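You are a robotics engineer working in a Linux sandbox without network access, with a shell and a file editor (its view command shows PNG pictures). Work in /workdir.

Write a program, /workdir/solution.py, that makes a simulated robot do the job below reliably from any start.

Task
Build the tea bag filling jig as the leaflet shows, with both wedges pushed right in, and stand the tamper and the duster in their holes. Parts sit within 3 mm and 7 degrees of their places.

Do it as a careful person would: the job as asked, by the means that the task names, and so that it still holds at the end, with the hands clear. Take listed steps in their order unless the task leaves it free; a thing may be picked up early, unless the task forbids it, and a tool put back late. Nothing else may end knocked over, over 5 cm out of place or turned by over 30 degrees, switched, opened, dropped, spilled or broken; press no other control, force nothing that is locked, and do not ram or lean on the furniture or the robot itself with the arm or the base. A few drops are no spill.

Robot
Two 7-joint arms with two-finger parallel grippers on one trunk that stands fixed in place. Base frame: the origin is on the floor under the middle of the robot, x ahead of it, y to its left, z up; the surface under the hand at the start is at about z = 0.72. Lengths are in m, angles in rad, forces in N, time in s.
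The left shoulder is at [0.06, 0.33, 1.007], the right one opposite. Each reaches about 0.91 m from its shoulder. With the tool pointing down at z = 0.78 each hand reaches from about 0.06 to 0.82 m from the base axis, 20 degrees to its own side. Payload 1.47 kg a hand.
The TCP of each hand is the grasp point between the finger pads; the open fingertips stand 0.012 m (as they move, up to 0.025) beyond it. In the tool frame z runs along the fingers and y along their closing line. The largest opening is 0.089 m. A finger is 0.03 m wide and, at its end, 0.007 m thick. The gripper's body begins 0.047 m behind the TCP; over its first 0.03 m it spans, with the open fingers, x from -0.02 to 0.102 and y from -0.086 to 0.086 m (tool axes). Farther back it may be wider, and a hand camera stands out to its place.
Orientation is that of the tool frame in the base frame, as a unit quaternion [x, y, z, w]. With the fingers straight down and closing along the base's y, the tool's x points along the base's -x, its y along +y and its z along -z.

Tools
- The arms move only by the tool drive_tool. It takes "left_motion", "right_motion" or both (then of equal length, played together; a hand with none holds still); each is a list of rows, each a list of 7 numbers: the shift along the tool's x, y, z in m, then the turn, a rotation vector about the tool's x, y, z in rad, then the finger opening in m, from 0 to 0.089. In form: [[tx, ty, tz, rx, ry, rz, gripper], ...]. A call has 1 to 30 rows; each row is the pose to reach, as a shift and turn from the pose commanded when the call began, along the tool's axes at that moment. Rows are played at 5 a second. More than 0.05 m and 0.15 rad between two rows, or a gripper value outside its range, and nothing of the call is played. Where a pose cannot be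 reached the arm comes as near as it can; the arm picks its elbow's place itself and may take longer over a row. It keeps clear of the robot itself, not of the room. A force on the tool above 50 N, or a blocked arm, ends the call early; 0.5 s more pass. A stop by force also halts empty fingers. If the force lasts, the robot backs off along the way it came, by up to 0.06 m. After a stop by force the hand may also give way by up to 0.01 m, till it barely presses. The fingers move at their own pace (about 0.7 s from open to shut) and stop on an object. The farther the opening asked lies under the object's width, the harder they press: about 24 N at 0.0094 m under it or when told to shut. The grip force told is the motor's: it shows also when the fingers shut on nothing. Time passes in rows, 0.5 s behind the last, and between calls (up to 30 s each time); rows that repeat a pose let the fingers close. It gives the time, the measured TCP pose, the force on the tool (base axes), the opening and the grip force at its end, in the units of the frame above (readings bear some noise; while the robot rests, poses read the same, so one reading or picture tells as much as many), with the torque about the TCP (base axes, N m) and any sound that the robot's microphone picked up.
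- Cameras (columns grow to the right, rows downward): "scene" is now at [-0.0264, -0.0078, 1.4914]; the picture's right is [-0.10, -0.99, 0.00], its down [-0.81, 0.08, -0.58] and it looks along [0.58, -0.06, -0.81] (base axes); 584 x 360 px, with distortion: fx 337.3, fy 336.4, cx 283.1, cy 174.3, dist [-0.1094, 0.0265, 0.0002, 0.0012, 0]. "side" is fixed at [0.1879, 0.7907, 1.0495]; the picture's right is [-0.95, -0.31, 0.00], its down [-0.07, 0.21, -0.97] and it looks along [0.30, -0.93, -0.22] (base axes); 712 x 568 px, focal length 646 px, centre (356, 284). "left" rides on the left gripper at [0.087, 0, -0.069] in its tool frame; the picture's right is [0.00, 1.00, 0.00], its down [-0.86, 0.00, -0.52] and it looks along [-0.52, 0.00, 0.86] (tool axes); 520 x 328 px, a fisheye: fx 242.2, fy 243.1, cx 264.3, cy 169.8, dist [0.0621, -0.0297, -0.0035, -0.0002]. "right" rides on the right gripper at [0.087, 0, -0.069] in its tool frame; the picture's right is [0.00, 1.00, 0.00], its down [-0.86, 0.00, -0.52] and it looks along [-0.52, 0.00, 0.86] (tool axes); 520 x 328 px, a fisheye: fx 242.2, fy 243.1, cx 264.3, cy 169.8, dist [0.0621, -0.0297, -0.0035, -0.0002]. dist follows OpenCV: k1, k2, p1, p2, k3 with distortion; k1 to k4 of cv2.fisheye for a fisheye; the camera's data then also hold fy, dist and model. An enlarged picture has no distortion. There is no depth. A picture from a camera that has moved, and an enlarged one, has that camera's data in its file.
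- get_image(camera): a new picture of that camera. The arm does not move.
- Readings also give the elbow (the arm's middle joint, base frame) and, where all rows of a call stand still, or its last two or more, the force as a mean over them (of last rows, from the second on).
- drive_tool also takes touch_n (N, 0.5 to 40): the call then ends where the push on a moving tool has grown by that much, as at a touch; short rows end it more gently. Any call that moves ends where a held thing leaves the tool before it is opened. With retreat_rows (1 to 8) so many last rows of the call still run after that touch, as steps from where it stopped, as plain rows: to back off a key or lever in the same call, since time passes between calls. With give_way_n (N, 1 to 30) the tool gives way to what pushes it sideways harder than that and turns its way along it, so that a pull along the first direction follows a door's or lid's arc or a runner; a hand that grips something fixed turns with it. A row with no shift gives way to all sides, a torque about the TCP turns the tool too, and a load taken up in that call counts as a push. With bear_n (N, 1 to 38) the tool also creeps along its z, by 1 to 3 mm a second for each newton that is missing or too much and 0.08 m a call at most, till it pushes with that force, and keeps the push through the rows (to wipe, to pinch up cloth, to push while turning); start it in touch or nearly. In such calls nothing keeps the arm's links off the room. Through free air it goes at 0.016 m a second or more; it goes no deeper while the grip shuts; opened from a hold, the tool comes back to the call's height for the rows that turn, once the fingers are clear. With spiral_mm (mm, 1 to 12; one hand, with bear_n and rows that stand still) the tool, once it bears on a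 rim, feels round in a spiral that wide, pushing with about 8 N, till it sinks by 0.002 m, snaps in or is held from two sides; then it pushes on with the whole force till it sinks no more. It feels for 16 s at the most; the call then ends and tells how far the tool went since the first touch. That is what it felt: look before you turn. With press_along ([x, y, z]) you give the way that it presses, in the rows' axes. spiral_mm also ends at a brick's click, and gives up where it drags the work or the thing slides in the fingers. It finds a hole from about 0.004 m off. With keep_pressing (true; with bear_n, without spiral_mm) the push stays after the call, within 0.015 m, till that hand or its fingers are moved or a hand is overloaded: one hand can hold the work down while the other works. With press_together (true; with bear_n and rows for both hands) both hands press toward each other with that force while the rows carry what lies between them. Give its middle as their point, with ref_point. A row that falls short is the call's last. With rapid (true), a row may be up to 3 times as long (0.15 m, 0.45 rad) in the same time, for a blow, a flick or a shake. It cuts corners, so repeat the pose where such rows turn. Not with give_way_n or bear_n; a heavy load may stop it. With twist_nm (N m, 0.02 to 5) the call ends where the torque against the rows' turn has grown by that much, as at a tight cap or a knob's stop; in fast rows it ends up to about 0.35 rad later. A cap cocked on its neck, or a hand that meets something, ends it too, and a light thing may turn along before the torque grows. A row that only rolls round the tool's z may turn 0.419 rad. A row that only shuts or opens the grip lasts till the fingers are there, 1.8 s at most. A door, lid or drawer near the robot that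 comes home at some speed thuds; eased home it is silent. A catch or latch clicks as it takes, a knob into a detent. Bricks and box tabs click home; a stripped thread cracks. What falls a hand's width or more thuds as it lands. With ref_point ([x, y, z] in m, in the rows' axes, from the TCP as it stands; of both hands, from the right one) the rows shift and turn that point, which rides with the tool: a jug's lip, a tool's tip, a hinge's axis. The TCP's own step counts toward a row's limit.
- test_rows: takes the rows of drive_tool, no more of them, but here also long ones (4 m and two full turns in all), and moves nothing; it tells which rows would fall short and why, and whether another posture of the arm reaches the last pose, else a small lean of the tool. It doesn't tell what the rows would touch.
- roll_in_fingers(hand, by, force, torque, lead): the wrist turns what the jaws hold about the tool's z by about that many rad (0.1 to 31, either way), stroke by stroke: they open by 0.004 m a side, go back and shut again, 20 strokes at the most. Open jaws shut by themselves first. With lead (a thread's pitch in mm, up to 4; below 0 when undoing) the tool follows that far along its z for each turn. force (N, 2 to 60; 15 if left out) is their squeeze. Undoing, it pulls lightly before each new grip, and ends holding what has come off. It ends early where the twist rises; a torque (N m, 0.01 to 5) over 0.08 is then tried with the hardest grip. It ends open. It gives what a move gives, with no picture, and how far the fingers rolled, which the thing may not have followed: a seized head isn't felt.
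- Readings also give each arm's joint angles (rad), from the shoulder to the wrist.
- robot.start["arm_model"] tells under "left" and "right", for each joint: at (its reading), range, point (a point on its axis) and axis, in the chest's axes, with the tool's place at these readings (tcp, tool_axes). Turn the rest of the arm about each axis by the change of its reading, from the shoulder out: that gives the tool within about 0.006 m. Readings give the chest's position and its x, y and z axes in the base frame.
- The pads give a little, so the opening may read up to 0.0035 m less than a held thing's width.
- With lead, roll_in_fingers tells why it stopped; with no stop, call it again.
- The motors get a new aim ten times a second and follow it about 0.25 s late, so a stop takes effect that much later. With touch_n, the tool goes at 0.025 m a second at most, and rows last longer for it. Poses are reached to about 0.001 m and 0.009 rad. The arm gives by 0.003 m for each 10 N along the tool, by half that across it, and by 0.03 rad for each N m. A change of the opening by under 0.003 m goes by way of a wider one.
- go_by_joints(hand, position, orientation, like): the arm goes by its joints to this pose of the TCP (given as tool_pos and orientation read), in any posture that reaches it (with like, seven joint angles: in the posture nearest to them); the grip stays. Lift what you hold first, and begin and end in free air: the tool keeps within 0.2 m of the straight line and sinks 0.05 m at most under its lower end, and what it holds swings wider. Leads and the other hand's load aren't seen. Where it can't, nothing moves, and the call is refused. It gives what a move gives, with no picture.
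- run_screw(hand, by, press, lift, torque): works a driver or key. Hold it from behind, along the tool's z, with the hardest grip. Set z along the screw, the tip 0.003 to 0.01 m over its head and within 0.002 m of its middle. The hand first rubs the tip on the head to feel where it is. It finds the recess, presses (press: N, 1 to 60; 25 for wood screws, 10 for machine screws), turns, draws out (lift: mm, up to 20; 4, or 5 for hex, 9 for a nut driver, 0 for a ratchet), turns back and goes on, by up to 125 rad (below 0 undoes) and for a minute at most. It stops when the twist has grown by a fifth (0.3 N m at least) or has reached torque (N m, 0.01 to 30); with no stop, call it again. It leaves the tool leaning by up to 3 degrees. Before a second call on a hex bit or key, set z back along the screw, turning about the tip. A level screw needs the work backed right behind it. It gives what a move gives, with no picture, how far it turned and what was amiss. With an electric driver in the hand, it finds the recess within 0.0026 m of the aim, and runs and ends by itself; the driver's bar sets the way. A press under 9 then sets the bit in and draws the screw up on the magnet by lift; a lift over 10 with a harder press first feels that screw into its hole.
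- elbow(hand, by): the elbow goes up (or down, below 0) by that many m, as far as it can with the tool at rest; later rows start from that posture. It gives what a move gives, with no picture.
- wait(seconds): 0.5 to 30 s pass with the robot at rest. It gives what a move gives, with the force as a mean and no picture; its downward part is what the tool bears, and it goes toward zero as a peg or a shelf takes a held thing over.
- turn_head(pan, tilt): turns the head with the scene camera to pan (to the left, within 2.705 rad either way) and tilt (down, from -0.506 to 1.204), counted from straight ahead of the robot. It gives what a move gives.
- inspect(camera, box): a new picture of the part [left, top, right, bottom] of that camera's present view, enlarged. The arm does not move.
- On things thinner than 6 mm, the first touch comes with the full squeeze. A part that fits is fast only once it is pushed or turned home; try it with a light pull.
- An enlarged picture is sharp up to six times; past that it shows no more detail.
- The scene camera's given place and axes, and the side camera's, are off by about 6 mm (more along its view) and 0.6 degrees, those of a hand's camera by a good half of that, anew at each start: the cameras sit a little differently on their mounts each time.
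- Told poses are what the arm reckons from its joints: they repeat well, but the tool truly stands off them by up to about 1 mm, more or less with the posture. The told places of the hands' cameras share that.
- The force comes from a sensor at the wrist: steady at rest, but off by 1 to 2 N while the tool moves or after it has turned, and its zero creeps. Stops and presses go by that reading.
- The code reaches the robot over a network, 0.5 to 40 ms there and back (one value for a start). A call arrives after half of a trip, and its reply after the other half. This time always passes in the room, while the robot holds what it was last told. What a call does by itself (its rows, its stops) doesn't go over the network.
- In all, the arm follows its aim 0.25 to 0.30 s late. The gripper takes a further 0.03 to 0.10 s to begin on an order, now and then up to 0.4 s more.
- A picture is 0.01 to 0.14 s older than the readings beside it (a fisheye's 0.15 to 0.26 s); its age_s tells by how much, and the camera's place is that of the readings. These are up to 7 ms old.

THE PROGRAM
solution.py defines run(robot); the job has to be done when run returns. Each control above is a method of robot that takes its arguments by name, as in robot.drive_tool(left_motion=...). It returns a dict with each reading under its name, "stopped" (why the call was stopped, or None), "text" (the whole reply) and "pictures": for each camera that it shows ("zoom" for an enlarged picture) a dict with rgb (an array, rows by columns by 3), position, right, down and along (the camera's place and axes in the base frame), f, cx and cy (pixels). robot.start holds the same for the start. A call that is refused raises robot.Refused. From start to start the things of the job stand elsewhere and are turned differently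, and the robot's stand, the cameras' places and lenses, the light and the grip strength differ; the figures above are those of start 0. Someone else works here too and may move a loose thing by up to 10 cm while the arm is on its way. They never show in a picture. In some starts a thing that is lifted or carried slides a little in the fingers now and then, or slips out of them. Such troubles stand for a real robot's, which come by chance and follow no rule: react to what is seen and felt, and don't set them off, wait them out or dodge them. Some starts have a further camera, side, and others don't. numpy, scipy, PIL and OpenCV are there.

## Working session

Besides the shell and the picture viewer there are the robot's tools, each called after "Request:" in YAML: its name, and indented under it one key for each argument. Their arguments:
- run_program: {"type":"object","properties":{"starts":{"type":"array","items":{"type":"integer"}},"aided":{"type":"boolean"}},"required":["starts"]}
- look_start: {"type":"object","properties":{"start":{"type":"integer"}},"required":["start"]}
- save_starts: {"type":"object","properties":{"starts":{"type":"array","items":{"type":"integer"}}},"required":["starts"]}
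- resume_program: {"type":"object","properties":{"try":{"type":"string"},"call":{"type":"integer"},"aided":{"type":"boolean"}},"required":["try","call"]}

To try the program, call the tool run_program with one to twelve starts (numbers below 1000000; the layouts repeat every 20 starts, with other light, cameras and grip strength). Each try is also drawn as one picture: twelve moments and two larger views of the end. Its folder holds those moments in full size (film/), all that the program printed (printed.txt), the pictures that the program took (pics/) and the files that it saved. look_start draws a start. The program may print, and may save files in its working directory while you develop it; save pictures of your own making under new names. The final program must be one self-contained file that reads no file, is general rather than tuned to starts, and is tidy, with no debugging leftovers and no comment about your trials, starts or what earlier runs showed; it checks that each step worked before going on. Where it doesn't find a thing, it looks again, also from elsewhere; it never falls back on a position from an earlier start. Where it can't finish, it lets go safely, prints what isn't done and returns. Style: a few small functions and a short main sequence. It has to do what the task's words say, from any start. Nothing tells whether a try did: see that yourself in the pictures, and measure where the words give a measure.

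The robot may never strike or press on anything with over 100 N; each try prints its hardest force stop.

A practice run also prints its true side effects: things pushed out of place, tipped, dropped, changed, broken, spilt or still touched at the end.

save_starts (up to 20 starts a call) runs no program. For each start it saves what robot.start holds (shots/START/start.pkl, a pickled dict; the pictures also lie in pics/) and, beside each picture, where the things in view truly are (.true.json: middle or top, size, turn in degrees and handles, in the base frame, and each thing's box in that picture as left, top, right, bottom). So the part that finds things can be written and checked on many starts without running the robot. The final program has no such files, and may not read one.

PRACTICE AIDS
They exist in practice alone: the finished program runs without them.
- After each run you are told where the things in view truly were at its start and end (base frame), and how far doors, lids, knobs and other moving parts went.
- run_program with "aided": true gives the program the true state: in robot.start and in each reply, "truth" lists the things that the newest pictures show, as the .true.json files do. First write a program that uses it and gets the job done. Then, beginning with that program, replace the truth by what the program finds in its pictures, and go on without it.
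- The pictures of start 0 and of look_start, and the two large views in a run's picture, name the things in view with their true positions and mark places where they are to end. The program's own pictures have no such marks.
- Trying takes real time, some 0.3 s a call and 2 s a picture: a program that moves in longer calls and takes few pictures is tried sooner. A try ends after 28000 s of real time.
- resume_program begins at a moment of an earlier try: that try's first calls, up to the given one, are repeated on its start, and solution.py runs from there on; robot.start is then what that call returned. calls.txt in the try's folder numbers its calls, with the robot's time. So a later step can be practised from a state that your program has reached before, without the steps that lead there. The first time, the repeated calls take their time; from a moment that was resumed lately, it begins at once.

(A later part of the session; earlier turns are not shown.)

```bash
cd /workdir; cat src/a_shapes.py src/b_vision.py
```

```text
"""Build the tea bag filling jig.

The parts are found by matching their shapes to enlarged pictures.  Each is gripped where the hand
has room both at the part and at its seat, lined up with the seat in one picture of the hand's own
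camera, set in by touch, and looked at again before the next one is fetched.
"""
from dataclasses import dataclass, replace
from functools import cached_property, lru_cache
from itertools import product

import cv2
import numpy as np
from scipy.optimize import least_squares
from scipy.spatial import ConvexHull
from scipy.spatial.transform import Rotation

MM = 0.001
DEG = np.pi / 180
X, Y, Z = np.eye(3)


class Trouble(Exception):
    """A step did not work."""


def attempt(step, *arguments):
    """Run a step and tell whether it worked."""
    try:
        step(*arguments)
    except Trouble as trouble:
        print(f"Setback: {trouble}.")
        log("SETBACK", trouble)  #dev
        return False
    return True


# ---------------------------------------------------------------- poses (4 x 4 matrices)

def frame(shift=(0, 0, 0), turn=(0, 0, 0)):
    pose = np.eye(4)
    pose[:3, :3], pose[:3, 3] = Rotation.from_rotvec(turn).as_matrix(), shift
    return pose


def poses_of(turns, shifts):
    poses = np.tile(np.eye(4), (len(turns), 1, 1))
    poses[:, :3, :3], poses[:, :3, 3] = turns, shifts
    return poses


def inverse(pose):
    return np.linalg.inv(pose)


def carry(pose, points):
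    """Points moved by a pose, or by each of a list of poses."""
    if pose.ndim == 3:
        return points @ pose[:, :3, :3].transpose(0, 2, 1) + pose[:, None, :3, 3]
    return points @ pose[:3, :3].T + pose[:3, 3]


def shifted(pose, shift):
    return frame(shift) @ pose


def turn_of(pose):
    return Rotation.from_matrix(pose[..., :3, :3]).as_rotvec()


def unit(vectors):
    return vectors / (np.linalg.norm(vectors, axis=-1, keepdims=True) + 1e-12)


# ---------------------------------------------------------------- shapes (sizes in mm)

def oblong(length, width, z, x=0, y=0, radius=0):
    """Corners of a level rectangle, rounded by the radius."""
    angles = np.linspace(0, np.pi / 2, 4 if radius else 1)
    return np.array([[x + sx * (length / 2 - radius) + radius * np.cos(a + k * np.pi / 2),
                      y + sy * (width / 2 - radius) + radius * np.sin(a + k * np.pi / 2), z]
                     for k, (sx, sy) in enumerate([(1, 1), (-1, 1), (-1, -1), (1, -1)]) for a in angles])


def oval(length, width, z, x=0, y=0):
    a = np.arange(32) * np.pi / 16
    return np.c_[x + 0.5015 * length * np.cos(a), y + 0.5015 * width * np.sin(a), np.full(32, z)]


def block(xs, ys, zs):
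    return np.array([[x, y, z] for x in xs for y in ys for z in zs], float)


def lathed(*profile):
    return np.vstack([oval(diameter, diameter, z) for diameter, z in profile])


def eased(length, width, height, radius, ease, x=0):
    """A box with rounded corners whose top and bottom edges are eased."""
    levels = [(0, ease), (0.3 * ease, 0.3 * ease), (ease, 0)]
    levels += [(height - z, inset) for z, inset in levels]
    return np.vstack([oblong(length - 2 * i, width - 2 * i, z, x, 0, max(radius - i, 0.01)) for z, i in levels])


class Shape:
    """Convex pieces, with points along their edges and along marks (rims of holes) on their faces."""

    def __init__(self, pieces, marks=(), step=2.0):
        self.pieces, self.marks = pieces, marks
        hulls = [ConvexHull(piece * MM) for piece in pieces]
        self.solids = [np.unique(hull.equations.round(7), axis=0) for hull in hulls]
        self.facets = np.vstack([hull.points[hull.simplices] for hull in hulls])
        self.corners = np.vstack([hull.points[hull.vertices] for hull in hulls])
        rows = []
        for hull, solid in zip(hulls, self.solids):
            edges = self.sample(self.hull_edges(hull), step * MM)
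            others = [other for other in self.solids if other is not solid]
            rows.append(edges[np.all([outside(o, edges[:, :3]) > 5e-5 for o in others] + [edges[:, 12] > 0], axis=0)])
        for rim, normal in marks:
            rows.append(self.sample([(a, b, normal, normal) for a, b in zip(rim * MM, np.roll(rim * MM, 1, 0))],
                                    step * MM))
        rows = np.vstack(rows)
        self.points, self.tangents, self.left, self.right = np.split(rows[:, :12], 4, axis=1)
        self.lengths = rows[:, 12]
        bend = np.sum(self.left * self.right, axis=1)
        self.sharp = (bend < 0.4) | (bend > 0.99999)
        self.skin = np.vstack([self.corners, self.points])
        self.skin = self.skin[np.unique((self.skin / (1.5 * step * MM)).round(), axis=0, return_index=True)[1]]
        self.low, self.high = self.corners.min(0), self.corners.max(0)
        self.middle, self.radius = (self.low + self.high) / 2, np.linalg.norm(self.high - self.low) / 2

    @staticmethod
    def hull_edges(hull):
        normals = hull.equations[:, :3]
        return [(*hull.points[np.delete(hull.simplices[i], k)], normals[i], normals[j])
                for i, around in enumerate(hull.neighbors) for k, j in enumerate(around)
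                if j > i and normals[i] @ normals[j] < 0.9999]

    @staticmethod
    def sample(edges, step):
        rows = []
        for a, b, left, right in edges:
            length = np.linalg.norm(b - a)
            count = max(1, round(length / step))
            rows += [[*(a + (b - a) * (k + 0.5) / count), *((b - a) / length), *left, *right, length / count]
                     for k in range(count) if length > 0.2 * MM]
        return np.array(rows)

    def shown(self, eyes, index=slice(None)):
        """Which edge points form an outline or a crease for each eye (given in the shape's frame)."""
        left, right = (eyes @ side[index].T > np.sum(self.points[index] * side[index], axis=1)
                       for side in (self.left, self.right))
        return (left != right) | (left & self.sharp[index])

    def exits(self, points, eye, share=1.0):
        """How far along the way from each point to the eye it leaves the shape; 0 if it meets none within the share."""
        exits, rays = np.zeros(len(points)), eye - points
        near = np.linalg.norm(np.cross(self.middle - points, unit(rays)), axis=1) < self.radius
        for solid in self.solids:
            start, slope = points[near] @ solid[:, :3].T + solid[:, 3] + 0.1 * MM, rays[near] @ solid[:, :3].T + 1e-12
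            enter = np.where(slope < 0, -start / slope, 0).max(axis=1)
            leave = np.where(slope > 0, -start / slope, 1).min(axis=1)
            exits[near] = np.maximum(exits[near], leave * (np.maximum(enter, 0) < np.minimum(leave, share)))
        return exits

    def gaps(self, points, limit):
        """How far each point lies from the shape, up to the limit; below 0 inside it."""
        gaps, margin = np.full(points.shape[:-1], float(limit)), max(limit, 0)
        near = np.all((points > self.low - margin) & (points < self.high + margin), axis=-1)
        if near.any():
            gaps[near] = np.minimum(limit, np.min([outside(solid, points[near]) for solid in self.solids], axis=0))
        return gaps

    @cached_property
    def dots(self):
        """Points about a centimetre apart all over the surface."""
        shares = np.array([(i, j, 16 - i - j) for i in range(17) for j in range(17 - i)]) / 16
        dots = np.vstack([self.corners, *(shares @ self.facets)])
        return dots[np.unique((dots / 0.012).round(), axis=0, return_index=True)[1]]


def joined(bodies):
    """Several shapes, each with its pose, as one shape."""
    pieces, marks = [], []
    for shape, pose in bodies:
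        pieces += [carry(pose, piece * MM) / MM for piece in shape.pieces]
        marks += [(carry(pose, rim * MM) / MM, pose[:3, :3] @ normal) for rim, normal in shape.marks]
    return Shape(pieces, marks)


def outside(solid, points):
    return (points @ solid[:, :3].T + solid[:, 3]).max(axis=1)


def hidden(bodies, points, eye, share=1.0):
    """For which points one of the bodies lies on the way to the eye."""
    exits = [shape.exits(carry(inverse(pose), points), carry(inverse(pose), eye), share) for shape, pose in bodies]
    return np.any(np.reshape(exits, (len(bodies), len(points))), axis=0)


ROW_X, TOOL_X = 20, -35                      # rows of seats across the base, from its middle
POCKETS_Y, POSTS_Y, TOOLS_Y = (-93, -31, 31, 93), (-140, 140), {"tamper": 50, "duster": -50}
BASE_TOP, FLOOR, SHOULDER, BAR_THICK, COLLAR = 24, 8, 95, 12, 43

SHAPES = {
    "base": Shape([block((-55, 55), (-162, 162), (0, BASE_TOP))],
                  [(oblong(35.4, 51.4, BASE_TOP, ROW_X, y), Z) for y in POCKETS_Y]
                  + [(oblong(41.2, 15.2, BASE_TOP, ROW_X, y), Z) for y in POSTS_Y]
                  + [(oval(d, d, BASE_TOP, TOOL_X, y), Z) for d, y in zip((15.6, 19.6), TOOLS_Y.values())], step=3),
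    "holder": Shape([eased(50, 34, 50.2, 5, 0.8), np.vstack([oval(41.2, 26.7, z) for z in (40, 73.8)])],
                    [(oval(39.4, 24.9, 73.8), Z), (oblong(43, 29, 50.2, radius=2), Z)]),
    "upright": Shape([np.vstack([oblong(12, 36, 0), oblong(14, 40, 1.5), oblong(14, 40, SHOULDER)]),
                      np.vstack([oblong(14, 26, SHOULDER), oblong(14, 26, 125.2), oblong(12.4, 22, 127)])],
                     [(oblong(10.4, 11, side * 7, 112.4)[:, ::-1], side * X) for side in (-1, 1)]),
    "bar": Shape([block((-175, 175), (-27, 27), (0, BAR_THICK))],
                 [(rim, side * Z) for z, side in ((BAR_THICK, 1), (0, -1)) for rim in
                  [oval(17.6, 17.6, z, y) for y in POCKETS_Y] + [oblong(15.2, 27.2, z, y) for y in POSTS_Y]], step=3),
    "wedge": Shape([eased(18, 18, 18, 1, 1, 10.5),
                    np.vstack([block((-12.5, 2), (-5, 5), (0, 9.5)), block((-19.5,), (-3, 3), (0, 6))])], step=1),
    "funnel": Shape([lathed((13, 0), (16, 2), (16, COLLAR)), lathed((26, COLLAR), (26, 45)),
                     lathed((26, 45), (52, 63), (52, 75))], [(oval(49, 49, 75), Z)]),
    "tamper": Shape([lathed((11, 0), (14, 2), (14, 70)), lathed((14, 70), (22, 76), (22, 90), (14, 95))]),
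    "funnel rack": Shape([block((-62.5, 62.5), (-62.5, 62.5), (0, 30))],
                         [(oval(17.2, 17.2, 30, x, y), Z) for x in (-42, 42) for y in (-42, 42)], step=3),
    "tool rack": Shape([block((-29, 29), (-108, 108), (0, 24))],
                       [(oblong(41.2, 15.2, 24, 0, y), Z) for y in (85, 30)]
                       + [(oval(d, d, 24, 0, y), Z) for d, y in ((15.6, -25), (19.6, -80))], step=3),
    "duster": Shape([lathed((15, 0), (18, 2), (18, 58), (17.4, 70)), lathed((16, 70), (21, 91), (14, 97))],
                    [(oval(18, 18, 58)[k:k + 2], unit(oval(18, 18, 0)[k])) for k in range(31)]),
}


def fingertip(gap):
    """How far the fingertips stand beyond the TCP at this opening."""
    return np.interp(gap, np.array([0, 15, 30, 40, 55, 70, 89]) * MM, np.array([24.3, 25, 25, 24, 21.7, 18.3, 12]) * MM)


@lru_cache(None)
def hand_shape(gap_mm):
    """The gripper with its camera and the wrist behind it, in the tool frame."""
    half, tip = gap_mm / 2, fingertip(gap_mm * MM) / MM
    knuckle_y, knuckle_z = (np.interp(gap_mm, [0, 30, 55, 89], v) for v in ([52, 66, 76, 87], [-40, -47, -55, -70]))
    finger = [block((-16, 16), (half, half + 6.6), (tip - 41, tip)),
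              block((-9, 9), (half + 6, half + 13.3), (tip - 41, tip - 9)),
              np.vstack([block((-14, 14), (half + 2, half + 16), (tip - 41,)),
                         block((-14, 14), (half / 2 + 5, half + 22), (tip - 68,))]),
              np.vstack([block((-8, 8), (half + 16,), (tip - 42,)), block((-8, 8), (45,), (knuckle_z - 26,)),
                         block((-8, 8), (knuckle_y,), (knuckle_z - 4, knuckle_z + 4))])]
    body = [np.vstack([block((-22, 22), (-51, 51), (-47,)), block((-36, 36), (-52, 52), (-125,)),
                       oval(80, 90, -160)]),
            lathed((84, -160), (84, -215)), block((-59, -30), (-20, 20), (-120, -81)),
            np.vstack([block((x,), (-14, 14), (z,)) for x, z in ((73, -77), (95, -65), (107, -87), (85, -99))]),
            np.vstack([block((30,), (-6, 6), (-130, -116)), block((82,), (-6, 6), (-97, -83))])]
    return Shape(finger + [piece * (1, -1, 1) for piece in finger] + body, step=3)


# ---------------------------------------------------------------- matching shapes to pictures

class View:
    """An enlarged (undistorted) picture, its camera's pose, and a mask of where the robot is not in the way."""

    def __init__(self, picture, mount):
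        self.told = np.eye(4)
        self.told[:3] = np.column_stack([picture[key] for key in ("right", "down", "along", "position")])
        self.told[:3, :3] = Rotation.from_matrix(self.told[:3, :3]).as_matrix()
        self.pose = self.told @ mount
        self.f, self.centre = picture["f"], np.array([picture["cx"], picture["cy"]]) - 0.5
        self.rgb = picture["rgb"].astype(np.float32)
        self.smooth = cv2.GaussianBlur(self.rgb, (0, 0), 0.8)
        self.size = np.array(self.rgb.shape[1::-1])
        tints = np.log((self.smooth[::4, ::4, 0] + 6) / (self.smooth[::4, ::4, 2] + 6))
        self.cast = np.clip(np.percentile(tints, 30), -0.25, 0.25)
        self.free, self.fields = np.ones(self.size[::-1], bool), {}

    def mask(self, hands, balls):
        """Leave out what the hands' shapes and the balls round the arms' links hide."""
        cells = np.stack(np.meshgrid(*(np.arange(2, n, 4) for n in self.size)), axis=-1)
        rays = unit(np.c_[cells.reshape(-1, 2) - self.centre, np.full(cells.size // 2, self.f)]) @ self.told[:3, :3].T
        eye = self.told[:3, 3]
        along = np.maximum(rays @ (balls - eye).T, 0)
        covered = np.any(np.sum((balls - eye) ** 2, axis=1) - along ** 2 < LINK_RADIUS ** 2, axis=1)
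        covered |= hidden(hands, eye + 1.5 * rays, eye, 0.99)
        covered = cv2.dilate(covered.reshape(cells.shape[:2]).astype(np.uint8), np.ones((3, 3)))
        self.free = cv2.resize(covered, self.size.tolist(), interpolation=cv2.INTER_NEAREST) == 0
        return self

    def project(self, points):
        local = (points - self.pose[:3, 3]) @ self.pose[:3, :3]
        return self.f * local[..., :2] / np.maximum(local[..., 2:], 0.01) + self.centre

    def inside(self, pixels, border=3):
        kept = np.clip(pixels, border, self.size - 1 - border)
        return np.all(kept == pixels, axis=-1) & self.free[kept[..., 1].astype(int), kept[..., 0].astype(int)]

    def scale(self, point):
        """Pixels per metre at the point."""
        return self.f / max((point - self.pose[:3, 3]) @ self.pose[:3, 2], 0.05)

    def field(self, blur):
        """The direction of the picture's edges as a doubled angle, about 1 long on a clear edge."""
        if blur not in self.fields:
            image = cv2.GaussianBlur(np.sqrt(self.rgb), (0, 0), max(0.9, 0.6 * blur))
            gx, gy = (cv2.Sobel(image, cv2.CV_32F, *order, scale=1 / 8) for order in ((1, 0), (0, 1)))
            xx, yy, xy = (cv2.GaussianBlur(a.sum(axis=2), (0, 0), 0.7 * blur) for a in (gx * gx, gy * gy, gx * gy))
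            faint = (0.13 / max(1.0, 0.6 * blur)) ** 2
            self.fields[blur] = np.dstack([xx - yy, 2 * xy]) / (xx + yy + faint)[..., None]
        return self.fields[blur]

    def shows(self, points, blockers):
        return self.inside(self.project(points)) & ~hidden(blockers, points, self.pose[:3, 3])

    def visible(self, shape, pose, blockers=()):
        """Indices of the shape's edge points that this view shows."""
        index = np.flatnonzero(shape.shown(carry(inverse(pose), self.pose[:3, 3])))
        return index[self.shows(carry(pose, shape.points[index]), [(shape, pose), *blockers])]

    def trace(self, points, tangents):
        """Pixels of edge points, the edges' normals there, and how far they are foreshortened."""
        pixels = self.project(points)
        along = self.project(points + tangents * MM) - pixels
        return pixels, unit(along[..., ::-1] * (1, -1)), np.linalg.norm(along, axis=-1)


def lookup(image, pixels):
    flat = pixels.reshape(-1, 2).astype(np.float32)
    grid = np.resize(flat, (len(flat) // 1000 + 1, 1000, 2))
    values = cv2.remap(image, grid, None, cv2.INTER_LINEAR, borderMode=cv2.BORDER_REPLICATE)
    return values.reshape(grid.shape[0] * 1000, -1)[:len(flat)].reshape(*pixels.shape[:-1], -1)


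def agreement(view, points, tangents, blur):
    """How well the picture's edges run along the given ones, and the weight of each point."""
    pixels, normals, stretch = view.trace(points, tangents)
    field = lookup(view.field(blur), pixels)
    nx, ny = normals[..., 0], normals[..., 1]
    return field[..., 0] * (nx * nx - ny * ny) + field[..., 1] * 2 * nx * ny, stretch * view.inside(pixels)


def scores(shape, poses, views, slack, thin=1):
    """For many poses at once: how well the shape's edges match the views, within about the slack."""
    total, seen = np.zeros(len(poses)), np.zeros(len(poses))
    middles = carry(poses, shape.middle[None])[:, 0]
    chosen = np.arange(0, len(shape.points), thin * max(1, int(slack / MM / 1.5)))
    for view in views:
        pixels, scale = view.project(middles), view.scale(middles.mean(axis=0))
        near = np.flatnonzero(np.all(np.abs(pixels - view.size / 2) < view.size / 2 + shape.radius * scale, axis=1))
        for batch in np.array_split(near, len(near) // 1000 + 1) if len(near) else ():
            turns, places = poses[batch, :3, :3], poses[batch, :3, 3]
            which, index = np.nonzero(shape.shown(np.einsum("nij,ni->nj", turns, view.pose[:3, 3] - places), chosen))
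            points, tangents = (np.einsum("nij,nj->ni", turns[which], a[chosen[index]])
                                for a in (shape.points, shape.tangents))
            match, weight = agreement(view, points + places[which], tangents, max(1, round(0.6 * slack * scale)))
            weight = weight * shape.lengths[chosen[index]]
            count, inside, length, fitting = (np.bincount(which, w, len(batch)) + 1e-12
                                              for w in (None, weight > 0, weight, weight * match))
            total[batch] += inside / count * fitting / length * (inside > 0.5)
            seen[batch] += inside / count
    return total / np.maximum(seen, 0.8)


def shortlist(shape, poses, views, slack):
    """The more promising poses, with their scores."""
    if len(poses) > 1500:
        poses = poses[np.argsort(-scores(shape, poses, views, slack, thin=5))[:1500]]
    return poses, scores(shape, poses, views, slack) if len(poses) else np.zeros(0)


def warmth(views, points):
    """How much redder than blue the points look in each view, against the view's palest parts; nan if unseen."""
    found = []
    for view in views:
        pixels = view.project(points)
        colour = lookup(view.smooth, pixels) + 6
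        found.append(np.where(view.inside(pixels), np.log(colour[..., 0] / colour[..., 2]) - view.cast, np.nan))
    return np.array(found)


def edge_offsets(view, pixels, normals, reach):
    """How far along each normal the nearest clear edge lies (pixels), and how clear it is."""
    steps = np.arange(-np.ceil(2 * reach) - 3, np.ceil(2 * reach) + 4) / 2
    line = pixels[:, None] + steps[:, None] * normals[:, None]
    along = (normals[:, ::-1] * (1, -1))[:, None]
    profile = sum(lookup(view.smooth, line + k * along) for k in (-1.2, 0, 1.2)) / 3
    slope = np.linalg.norm(profile[:, 2:] - profile[:, :-2], axis=2) / np.sqrt(profile[:, 1:-1].mean(axis=2) + 10)
    before, middle, after = slope[:, :-2], slope[:, 1:-1], slope[:, 2:]
    clear = np.where((middle >= before) & (middle > after), middle ** 2 / (middle ** 2 + 0.5 ** 2), 0)
    best = np.argmax(clear * middle ** 0.3 * np.exp(-(steps[2:-2] / reach) ** 2), axis=1)
    before, middle, after, clear = (a[np.arange(len(best)), best] for a in (before, middle, after, clear))
    fraction = np.clip((before - after) / (2 * np.minimum(before - 2 * middle + after, -1e-9)), -0.5, 0.5)
    return steps[2:-2][best] + fraction / 2, clear


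@dataclass
class Match:
    pose: np.ndarray
    quality: float          # share of the visible edges that the pictures bear out
    seen: float             # share of the outline that is in view


def spread_of(shifts, turns):
    """A spread from three shifts in mm and three turns in degrees."""
    return np.r_[np.array(shifts) * MM, np.array(turns) * DEG]


def fit(shape, guess, views, spread, blockers=(), reach=3 * MM, axes=None, prior=None):
    """Draw a pose onto the edges of the views.

    spread gives how far the shape may lie from the prior (the guess, if there is none): three shifts
    and three turns, along and about the given axes (by default the base frame's, at the shape's origin).
    """
    prior = guess if prior is None else prior
    axes = frame(prior[:3, 3]) if axes is None else axes
    local = inverse(axes) @ prior

    def posed(change):
        return axes @ frame(change[:3], change[3:]) @ local

    first = inverse(axes) @ guess @ inverse(local)
    change, stiffness = np.r_[first[:3, 3], turn_of(first)], np.diag(1 / np.square(spread))
    for round_, width in enumerate(reach * np.array([1, 0.8, 0.6, 0.45, 0.3, 0.2, 0.12, 0.1, 0.1])):
        pose, nudged = posed(change), [posed(change + 1e-5 * e) for e in np.eye(6)]
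        if round_ % 4 == 0:
            indices = [view.visible(shape, pose, blockers) for view in views]
        normal, pull, found, length = stiffness.copy(), -stiffness @ change, 0.0, 1e-9
        for view, index in zip(views, indices):
            if len(index) < 5:
                continue
            points = carry(pose, shape.points[index])
            pixels, normals, stretch = view.trace(points, shape.tangents[index] @ pose[:3, :3].T)
            window = max(1.5, width * view.scale(points.mean(axis=0)))
            offsets, clear = edge_offsets(view, pixels, normals, window)
            slopes = np.column_stack([np.sum((view.project(carry(p, shape.points[index])) - pixels) * normals, axis=1)
                                      for p in nudged]) / 1e-5
            span = stretch * shape.lengths[index] / MM
            weight = span * clear / (1 + (2.5 * offsets / window) ** 2) ** 2 / 8
            normal += slopes.T * weight @ slopes
            pull += slopes.T @ (weight * offsets)
            found += np.sum(span * np.minimum(1, 2 * clear) * (np.abs(offsets) < 0.75 * window))
            length += span.sum()
        change = change + np.linalg.solve(normal, pull)
    pose = posed(change)
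    seen = [shape.lengths[index].sum() / shape.lengths[shape.shown(carry(inverse(pose), view.pose[:3, 3]))].sum()
            for view, index in zip(views, indices)]
    return Match(pose, found / length, max(seen))


def grid_round(pose, axes, spread, radius, most):
    """At most so many poses that cover twice the spread round a pose (the first of them), and their spacing."""
    for step in 1.5 * MM * 1.15 ** np.arange(40):
        steps = step * np.repeat((1, 1 / radius), 3)
        counts = (2 * np.array(spread) / steps).astype(int)
        if np.prod(2 * counts + 1) <= most:
            break
    grid = steps * list(product(*(sorted(range(-count, count + 1), key=abs) for count in counts)))
    changes = poses_of(Rotation.from_rotvec(grid[:, 3:]).as_matrix(), grid[:, :3])
    return axes @ changes @ inverse(axes) @ pose, step


def search(shape, guess, views, spread, blockers=(), axes=None, most=1500):
    """Like fit, but it also starts from the most promising poses round the guess, and takes the best."""
    axes = frame(carry(guess, shape.middle)) if axes is None else axes
    poses, step = grid_round(guess, axes, spread, shape.radius, most)
    box = block(*np.c_[shape.low, shape.high])
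    marks, boxes, matches, index = scores(shape, poses, views, step), carry(poses, box), [], 0
    while len(matches) < 5 and marks[index] > -1:
        matches.append(fit(shape, poses[index], views, spread, blockers, max(2 * MM, 1.3 * step), axes, guess))
        for pose in (poses[index], matches[-1].pose):
            marks[np.abs(boxes - carry(pose, box)).max(axis=(1, 2)) < 0.9 * step] = -1
        index = marks.argmax()
    return max(matches, key=lambda match: match.quality + 0.02 * (match is matches[0]))
```

```bash
cd /workdir; cat src/c_arm.py src/d_plan.py src/e_hand.py
```

```text
# ---------------------------------------------------------------- the arms' joints

LINK_RADIUS = 0.05


class Joints:
    """Kinematics of one arm, for many postures at once; solutions leave the third joint as it is."""

    def __init__(self, model, chest):
        self.points, self.axes = np.array(model["point"]) + chest, unit(np.array(model["axis"]))
        self.zero, self.limits = np.array(model["at"]), np.array(model["range"])
        self.tool = np.eye(4)
        self.tool[:3] = np.column_stack([*model["tool_axes"], np.array(model["tcp"]) + chest])
        self.side = np.sign(self.points[0, 1])

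    def forward(self, angles):
        """Tool poses, and the points and directions of the joints' axes."""
        pose, points, axes = np.tile(np.eye(4), (len(angles), 1, 1)), [], []
        for point, axis, turn in zip(self.points, self.axes, (angles - self.zero).T):
            points.append(pose[:, :3, :3] @ point + pose[:, :3, 3])
            axes.append(pose[:, :3, :3] @ axis)
            turns = Rotation.from_rotvec(turn[:, None] * axis).as_matrix()
            pose = pose @ poses_of(turns, point - turns @ point)
        return pose @ self.tool, np.stack(points, 1), np.stack(axes, 1)

    def seeds(self, poses):
        """Rough angles for the poses, with the elbow upright."""
        angles = np.tile([0, 0, 0, 1.6, 0, 1.4, 0.0], (len(poses), 1))
        out = poses[:, :3, 3] - 0.2 * poses[:, :3, 2] - self.points[0]
        angles[:, 0] = -self.side * np.arctan2(out[:, 1], out[:, 0])
        now, _, axes = self.forward(angles)
        angles[:, 6] = np.arctan2(np.sum(np.cross(now[:, :3, 1], poses[:, :3, 1]) * axes[:, 6], axis=1),
                                  np.sum(now[:, :3, 1] * poses[:, :3, 1], axis=1))
        return angles

    def solve(self, poses, seed=None):
        """Joint angles for the poses, and how awkward each is (infinite where it is out of reach)."""
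        angles, free = self.seeds(poses) if seed is None else np.tile(seed, (len(poses), 1)), [0, 1, 3, 4, 5, 6]
        for _ in range(22):
            now, points, axes = self.forward(angles)
            error = np.c_[poses[:, :3, 3] - now[:, :3, 3], 0.3 * turn_of(poses @ inverse(now))]
            slopes = np.concatenate([np.cross(axes, now[:, None, :3, 3] - points), 0.3 * axes], axis=2)[:, free]
            step = np.linalg.solve(slopes @ slopes.transpose(0, 2, 1) + 2e-4 * np.eye(6), slopes @ error[..., None])
            angles[:, free] += step[..., 0] * np.minimum(1, 0.35 / (np.abs(step).max(axis=1) + 1e-9))
        angles[:, 6] = (angles[:, 6] + np.pi) % (2 * np.pi) - np.pi
        room = np.minimum(angles - self.limits[:, 0], self.limits[:, 1] - angles)
        slack = np.c_[room[:, 6] - 0.15, room[:, 3] - 0.1, angles[:, 3] - 0.75, angles[:, 5] - 0.2,
                      1.9 - np.abs(angles[:, 4])]
        reached = (np.linalg.norm(error, axis=1) < 2 * MM) & (slack.min(axis=1) > 0)
        awkward = np.sum(np.maximum(0, 1 - slack / 0.4) ** 2, axis=1) + 2 * np.maximum(0, angles[:, 0] - 0.6)
        return angles, np.where(reached, awkward, np.inf)

    def balls(self, angles):
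        """Centres of balls of radius LINK_RADIUS that cover the links."""
        _, points, axes = self.forward(angles)
        shoulder, elbow, wrist, flange = (points[:, k] for k in (1, 3, 4, 6))
        bend = wrist + axes[:, 4] * np.sum((elbow - wrist) * axes[:, 4], axis=1, keepdims=True)
        centres = [a + (b - a) * t for a, b in ((shoulder, elbow), (bend, wrist)) for t in np.linspace(0.1, 1, 6)]
        above = axes[:, 6] * np.sum((wrist - flange) * axes[:, 6], axis=1, keepdims=True)
        centres += [elbow + 0.085 * self.side * axes[:, 3], bend + 0.04 * self.side * axes[:, 3],
                    wrist - 0.05 * self.side * axes[:, 5], flange + 0.6 * above, flange + 1.1 * above]
        return np.stack(centres, 1)

# ---------------------------------------------------------------- room for the hand

@dataclass(eq=False)
class Thing:
    kind: str
    pose: np.ndarray
    locked: bool = False

    @property
    def body(self):
        return SHAPES[self.kind], self.pose

    @property
    def middle(self):
        return carry(self.pose, SHAPES[self.kind].middle)


TABLE_Z = 0.72
TABLE_X, TABLE_Y = (-250, 85), (-460, 440)                 # the working area round the base, in mm
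SURROUNDINGS = Shape([block((-900, 600), (-585, -485), (-100, 900)),                       # the wall
                      np.vstack([block((85, 270), (-455, -20), (0,)), block((232, 270), (-455, -20), (275,))]),
                      np.vstack([block((90, 270), (5, 435), (0,)), block((120, 270), (5, 435), (273,))])], step=6)
UNSURVEYED = Shape([block(TABLE_X, TABLE_Y, (0, 150))], step=20)
PARKED = {side: Shape([block((-200, 370), (side * 265, side * 530), (960, 1500))], step=20) for side in (-1, 1)}


def clearance(shape, pose, bodies, limit):
    """The least gap between a shape and the bodies, up to the limit."""
    for other, place in bodies:
        into = inverse(place) @ pose
        middle = carry(into, shape.middle)
        if np.linalg.norm(middle - np.clip(middle, other.low, other.high)) < shape.radius + limit:
            limit = other.gaps(carry(into, shape.skin), limit).min()
            limit = shape.gaps(carry(inverse(into), other.skin), limit).min()
    return limit


def least_gaps(points, bodies, limit):
    """For each set of points, the least gap to the bodies, up to the limit."""
    low, high = points.reshape(-1, 3).min(axis=0), points.reshape(-1, 3).max(axis=0)
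    gaps = np.full(len(points), limit)
    for shape, pose in bodies:
        middle = carry(pose, shape.middle)
        if np.linalg.norm(middle - np.clip(middle, low, high)) < shape.radius + limit:
            gaps = np.minimum(gaps, shape.gaps(carry(inverse(pose), points), limit).min(axis=1))
    return gaps


def link_room(joints, angles, walls):
    """For each posture, the least gap between the arm's links and the walls."""
    return least_gaps(joints.balls(angles), walls, 0.05 + LINK_RADIUS) - LINK_RADIUS


def lowest(shape, pose):
    return carry(pose, shape.corners)[:, 2].min()


@dataclass(eq=False)
class Grip:
    tool: np.ndarray        # the tool's pose in the part's frame
    width: float
    cost: float

    def hand(self, slack):
        return hand_shape(round(min(self.width + slack, 0.089) / MM))


# For each part: the closing axis, the width, the point between the pads, how far the fingertips go
# past that point (all in mm), and a cost that ranks the grips.
HOLDS = {
    "holder": [(Y, 34, (0, 0, 38), 11, 0), (Y, 34, (0, 0, 43), 7, 0.4), (X, 50, (0, 0, 38), 11, 0.3),
               (X, 50, (0, 0, 43), 7, 0.7)],
    "upright": [(X, 14, (0, 0, 104), 14, 0), (X, 14, (0, 0, 116), 10, 0.4), (Y, 26, (0, 0, 113), 12, 0.2),
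                (Y, 40, (0, 0, 86), 10, 0.3)],
    "bar": [(Y, 54, (x, 0, 6), 4, abs(x) / 25) for x in (*range(-45, 46, 15), -170, -120, 120, 170)],
    "wedge": [(side * across, 18, (x, 0, 9), 6.5, cost) for side in (-1, 1)
              for across, x, cost in ((Y, 20, 0), (Y, 11, 2), (Z, 11, 2))],
    "funnel": [(Y, 52, (0, 0, 69), 12, 0)],
    "tamper": [(Y, 22, (0, 0, 83), 12, 0)],
    "duster": [(Y, 18, (0, 0, 56), 10, 0), (Y, 20, (0, 0, 72), 12, 0.5)],
}
LIFTING_COST = 3                             # a grip that costs more is only good for sliding a part
SPINS = {"holder": 2, "upright": 2, "bar": 2, "wedge": 1, "funnel": 24, "tamper": 24, "duster": 24}


@lru_cache(None)
def grips(kind):
    """All ways to hold a part: each hold with the fingers leaning about the closing axis."""
    found = []
    for across, width, point, past, cost in HOLDS[kind]:
        level = np.eye(4)
        down = -X if across[2] else -Z
        level[:3] = np.column_stack([np.cross(across, down), across, down, np.array(point) * MM])
        for lean in np.arange(-180, 180, 10) * DEG:
            reach = past * MM - fingertip(width * MM) - (kind in ("bar", "wedge")) * 13 * MM * abs(np.sin(lean))
            grip = Grip(level @ frame(turn=Y * lean) @ frame(Z * reach), width * MM, cost)
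            if clearance(grip.hand(8 * MM), grip.tool, [(SHAPES[kind], np.eye(4))], 0.01) > 3 * MM:
                found.append(grip)
    return found


def spins(kind):
    """The turns about its own axis that leave a part looking the same."""
    return np.array([frame(turn=Z * 2 * np.pi * k / SPINS[kind]) for k in range(SPINS[kind])])


@dataclass
class Stance:
    """A hand's pose at a part, the part's matching pose, the spare opening of the fingers and the wrist's angle."""
    tool: np.ndarray
    part: np.ndarray
    slack: float
    wrist: float
    cost: float


class Site:
    """The stances that one hand can take at one pose of a part, worked out as they are asked for."""

    def __init__(self, joints, kind, pose, bodies, walls, table, rise, slacks, wanted):
        self.joints, self.bodies, self.walls, self.table = joints, bodies + walls, walls, table
        self.rise, self.slacks, self.wanted = rise, slacks, wanted
        self.parts, self.radius, self.known = pose @ spins(kind), SHAPES[kind].radius, {}
        self.tools = np.array([self.parts @ grip.tool for grip in grips(kind)])
        lean = np.arccos(np.clip(-self.tools[..., 2, 2], -1, 1))
        tried = (lean < 66 * DEG) & (np.abs(self.tools[..., 2, 1]) < 0.3)
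        self.costs, self.angles = np.full(lean.shape, np.inf), np.zeros((*lean.shape, 7))
        if tried.any():
            self.angles[tried], low = joints.solve(self.tools[tried])
            above, high = joints.solve(shifted(self.tools[tried], Z * rise))
            high[np.abs(above - self.angles[tried]).max(axis=1) > 1] = np.inf
            self.costs[tried] = 0.6 * low + 0.3 * high + (lean[tried] / (35 * DEG)) ** 2

    def best(self, index, grip, wrist=None):
        """The cheapest stance with a grip; turning the wrist away from the given angle costs extra."""
        best, costs = Stance(None, None, 0, 0, np.inf), self.costs[index]
        if wrist is not None:
            costs = costs + 5 * self.radius * np.abs(self.angles[index, :, 6] - wrist)
        for k in np.argsort(costs):
            for extra, slack in enumerate(self.slacks):
                cost = costs[k] + 0.6 * extra
                if cost < best.cost:
                    if (index, k, slack) not in self.known:
                        self.known[index, k, slack] = self.crowding(grip, slack, self.tools[index, k], self.angles[index, k])
                    cost += self.known[index, k, slack]
                if cost < best.cost:
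                    best = Stance(self.tools[index, k], self.parts[k], slack, self.angles[index, k, 6], cost)
        return best

    def crowding(self, grip, slack, tool, angles):
        """A cost for how near the hand and the arm come to things on the way down."""
        if lowest(grip.hand(0), tool) < self.table + 1.4 * MM:
            return np.inf
        room = min(self.wanted, link_room(self.joints, angles[None], self.walls)[0] - 5 * MM)
        for rise in np.array([0, 0.2, 0.45, 1]) * self.rise:
            room = clearance(grip.hand(slack), shifted(tool, Z * rise), self.bodies, room)
            if room < 0.2 * self.wanted:
                return np.inf
        return 4 * (1 - room / self.wanted) ** 2


def best_transfer(kind, source, target, lifting):
    """The cheapest grip that suits both sites: cost, grip and the two stances."""
    best = (np.inf, None, None, None)
    floor = np.array([grip.cost for grip in grips(kind)]) + source.costs.min(axis=1) + target.costs.min(axis=1)
    for index in np.argsort(floor):
        if floor[index] >= best[0]:
            break
        grip = grips(kind)[index]
        if lifting and grip.cost > LIFTING_COST:
            continue
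        down = target.best(index, grip)
        up = source.best(index, grip, down.wrist) if np.isfinite(down.cost) else down
        if grip.cost + up.cost + down.cost < best[0]:
            best = (grip.cost + up.cost + down.cost, grip, up, down)
    return best


@lru_cache(None)
def seats(kind):
    """Where the parts of a kind belong, in the base's frame."""
    bar_top, across = FLOOR + SHOULDER + BAR_THICK, Z * np.pi / 2
    places = {"holder": [((ROW_X, y, FLOOR), across) for y in POCKETS_Y],
              "upright": [((ROW_X, y, FLOOR), across) for y in POSTS_Y],
              "bar": [((ROW_X, 0, FLOOR + SHOULDER), across)],
              "wedge": [((ROW_X, y + np.sign(y) * 5.5, bar_top), np.sign(y) * across) for y in POSTS_Y],
              "funnel": [((ROW_X, y, bar_top - COLLAR), 0 * Z) for y in POCKETS_Y],
              **{tool: [((TOOL_X, y, FLOOR), 0 * Z)] for tool, y in TOOLS_Y.items()}}
    return [frame(np.array(place) * MM, turn) for place, turn in places.get(kind, ())]


def sits(kind, pose, seat):
    """Whether a part is in its seat; a wedge counts once its tip has entered the tenon."""
    change, middle = inverse(seat) @ pose, SHAPES[kind].middle
    shift = carry(change, middle) - middle
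    if kind == "wedge":
        shift[0] -= np.clip(shift[0], 0, 13.5 * MM)
    turn = np.abs(turn_of(change @ spins(kind))[:, 2]).min() * (SPINS[kind] <= 2)
    return np.linalg.norm(shift) < 3.5 * MM and change[2, 2] > np.cos(6 * DEG) and turn < 9 * DEG


# The ways in which a part can lie besides standing: the direction in the part that then points down.
FALLEN = {"holder": (X, Y, Z), "upright": (X, Y), "wedge": (X, Y, -Y, Z), "funnel": ((61, 0, -18), Z),
          "tamper": ((74, 0, -4),), "duster": (X,)}


@lru_cache(None)
def rests(kind):
    """The poses in which a part can rest on the plane z = 0, with its middle over the origin; standing first."""
    found = []
    for down in unit(np.array([-Z, *FALLEN.get(kind, ())])):
        pose = frame(turn=np.arccos(-down[2]) * (unit(np.cross(down, -Z)) if abs(down[2]) < 0.99 else Y))
        found.append(shifted(pose, -np.r_[carry(pose, SHAPES[kind].middle)[:2], lowest(SHAPES[kind], pose)]))
    return found


# ---------------------------------------------------------------- driving a hand

POINTING_DOWN = frame(turn=Y * np.pi)
LENS = frame((0.087, 0, -0.069), Y * -0.544) @ frame(turn=Z * np.pi / 2)      # a hand's camera in its tool frame
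WIDE_OPEN = 0.089


class Hand:
    """One arm with its gripper and camera.  aim is the commanded pose; grasp is the load's pose in the tool."""

    def __init__(self, robot, name, readings):
        self.robot, self.name, self.readings = robot, name, readings
        self.joints = Joints(robot.start["arm_model"][name], np.array(robot.start["chest position"]))
        self.side = int(self.joints.side)
        self.aim, self.opening = self.pose, WIDE_OPEN
        self.load = self.grasp = self.grip = None
        self.parked = False

    def reading(self, name):
        return np.array(self.readings[f"{self.name}_{name}"], float)

    @property
    def pose(self):
        return frame(self.reading("tool_pos"), Rotation.from_quat(self.reading("orientation")).as_rotvec())

    @property
    def load_pose(self):
        return self.pose @ self.grasp

    @property
    def shape(self):
        return hand_shape(int(np.clip(round(self.reading("finger_gap") / MM), 0, 89)))

    @property
    def holding(self):
        return self.load is not None and abs(self.reading("finger_gap") + MM - self.grip.width) < 4 * MM

    def placing(self, pose, shift=(0, 0, 0)):
        """The tool's pose that brings the load to a pose, shifted."""
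        return shifted(pose, shift) @ inverse(self.grasp)

    def call(self, control, aim=None, **arguments):
        """Use one of the robot's controls; tells why it stopped early, if it did."""
        reply = getattr(self.robot, control)(**arguments)
        self.readings.update(reply)
        self.aim = self.pose if reply["stopped"] else self.aim if aim is None else aim
        return reply["stopped"]

    def move(self, *targets, speed=0.12, **options):
        """Go straight to a pose, or to several in turn."""
        steps = [np.zeros(6)]
        for target in targets:
            change = inverse(self.aim) @ target
            step = np.r_[change[:3, 3], turn_of(change)]
            count = max(np.linalg.norm((step - steps[-1])[:3]) / speed / 0.2, np.linalg.norm((step - steps[-1])[3:]) / 0.08)
            steps += list(np.linspace(steps[-1], step, 1 + int(np.clip(np.ceil(count), 1, 30 // len(targets))))[1:])
        rows = [[*step.tolist(), self.opening] for step in steps[1:]]
        return self.call("drive_tool", targets[-1], **{f"{self.name}_motion": rows}, **options)

    def rise(self, height, **options):
        return self.move(shifted(self.aim, Z * height), **options)

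    def steer(self, *targets, **options):
        """Move so that the measured pose, rather than the commanded one, comes to the targets."""
        lag = inverse(self.pose) @ self.aim
        return self.move(*(target @ lag for target in targets), **options)

    def swing(self, target, angles):
        """Go to a pose by the joints or, where that is refused, along the same path by rows."""
        try:
            return self.call("go_by_joints", target, hand=self.name, position=target[:3, 3].tolist(), like=angles.tolist(),
                             orientation=Rotation.from_matrix(target[:3, :3]).as_quat().tolist())
        except self.robot.Refused:
            path = self.joints.forward(np.linspace(self.reading("joint angles"), angles, 13))[0]
            stops = (self.move(*poses, speed=0.15) for poses in np.split(path[1:], 4))
            return next(filter(None, stops), None) or self.move(target)

    def rest(self, seconds=0.5):
        self.call("wait", seconds=seconds)

    def set_fingers(self, opening):
        self.opening = float(np.clip(opening, 0, WIDE_OPEN))
        self.call("drive_tool", **{f"{self.name}_motion": [[0, 0, 0, 0, 0, 0, self.opening]] * 3})
```

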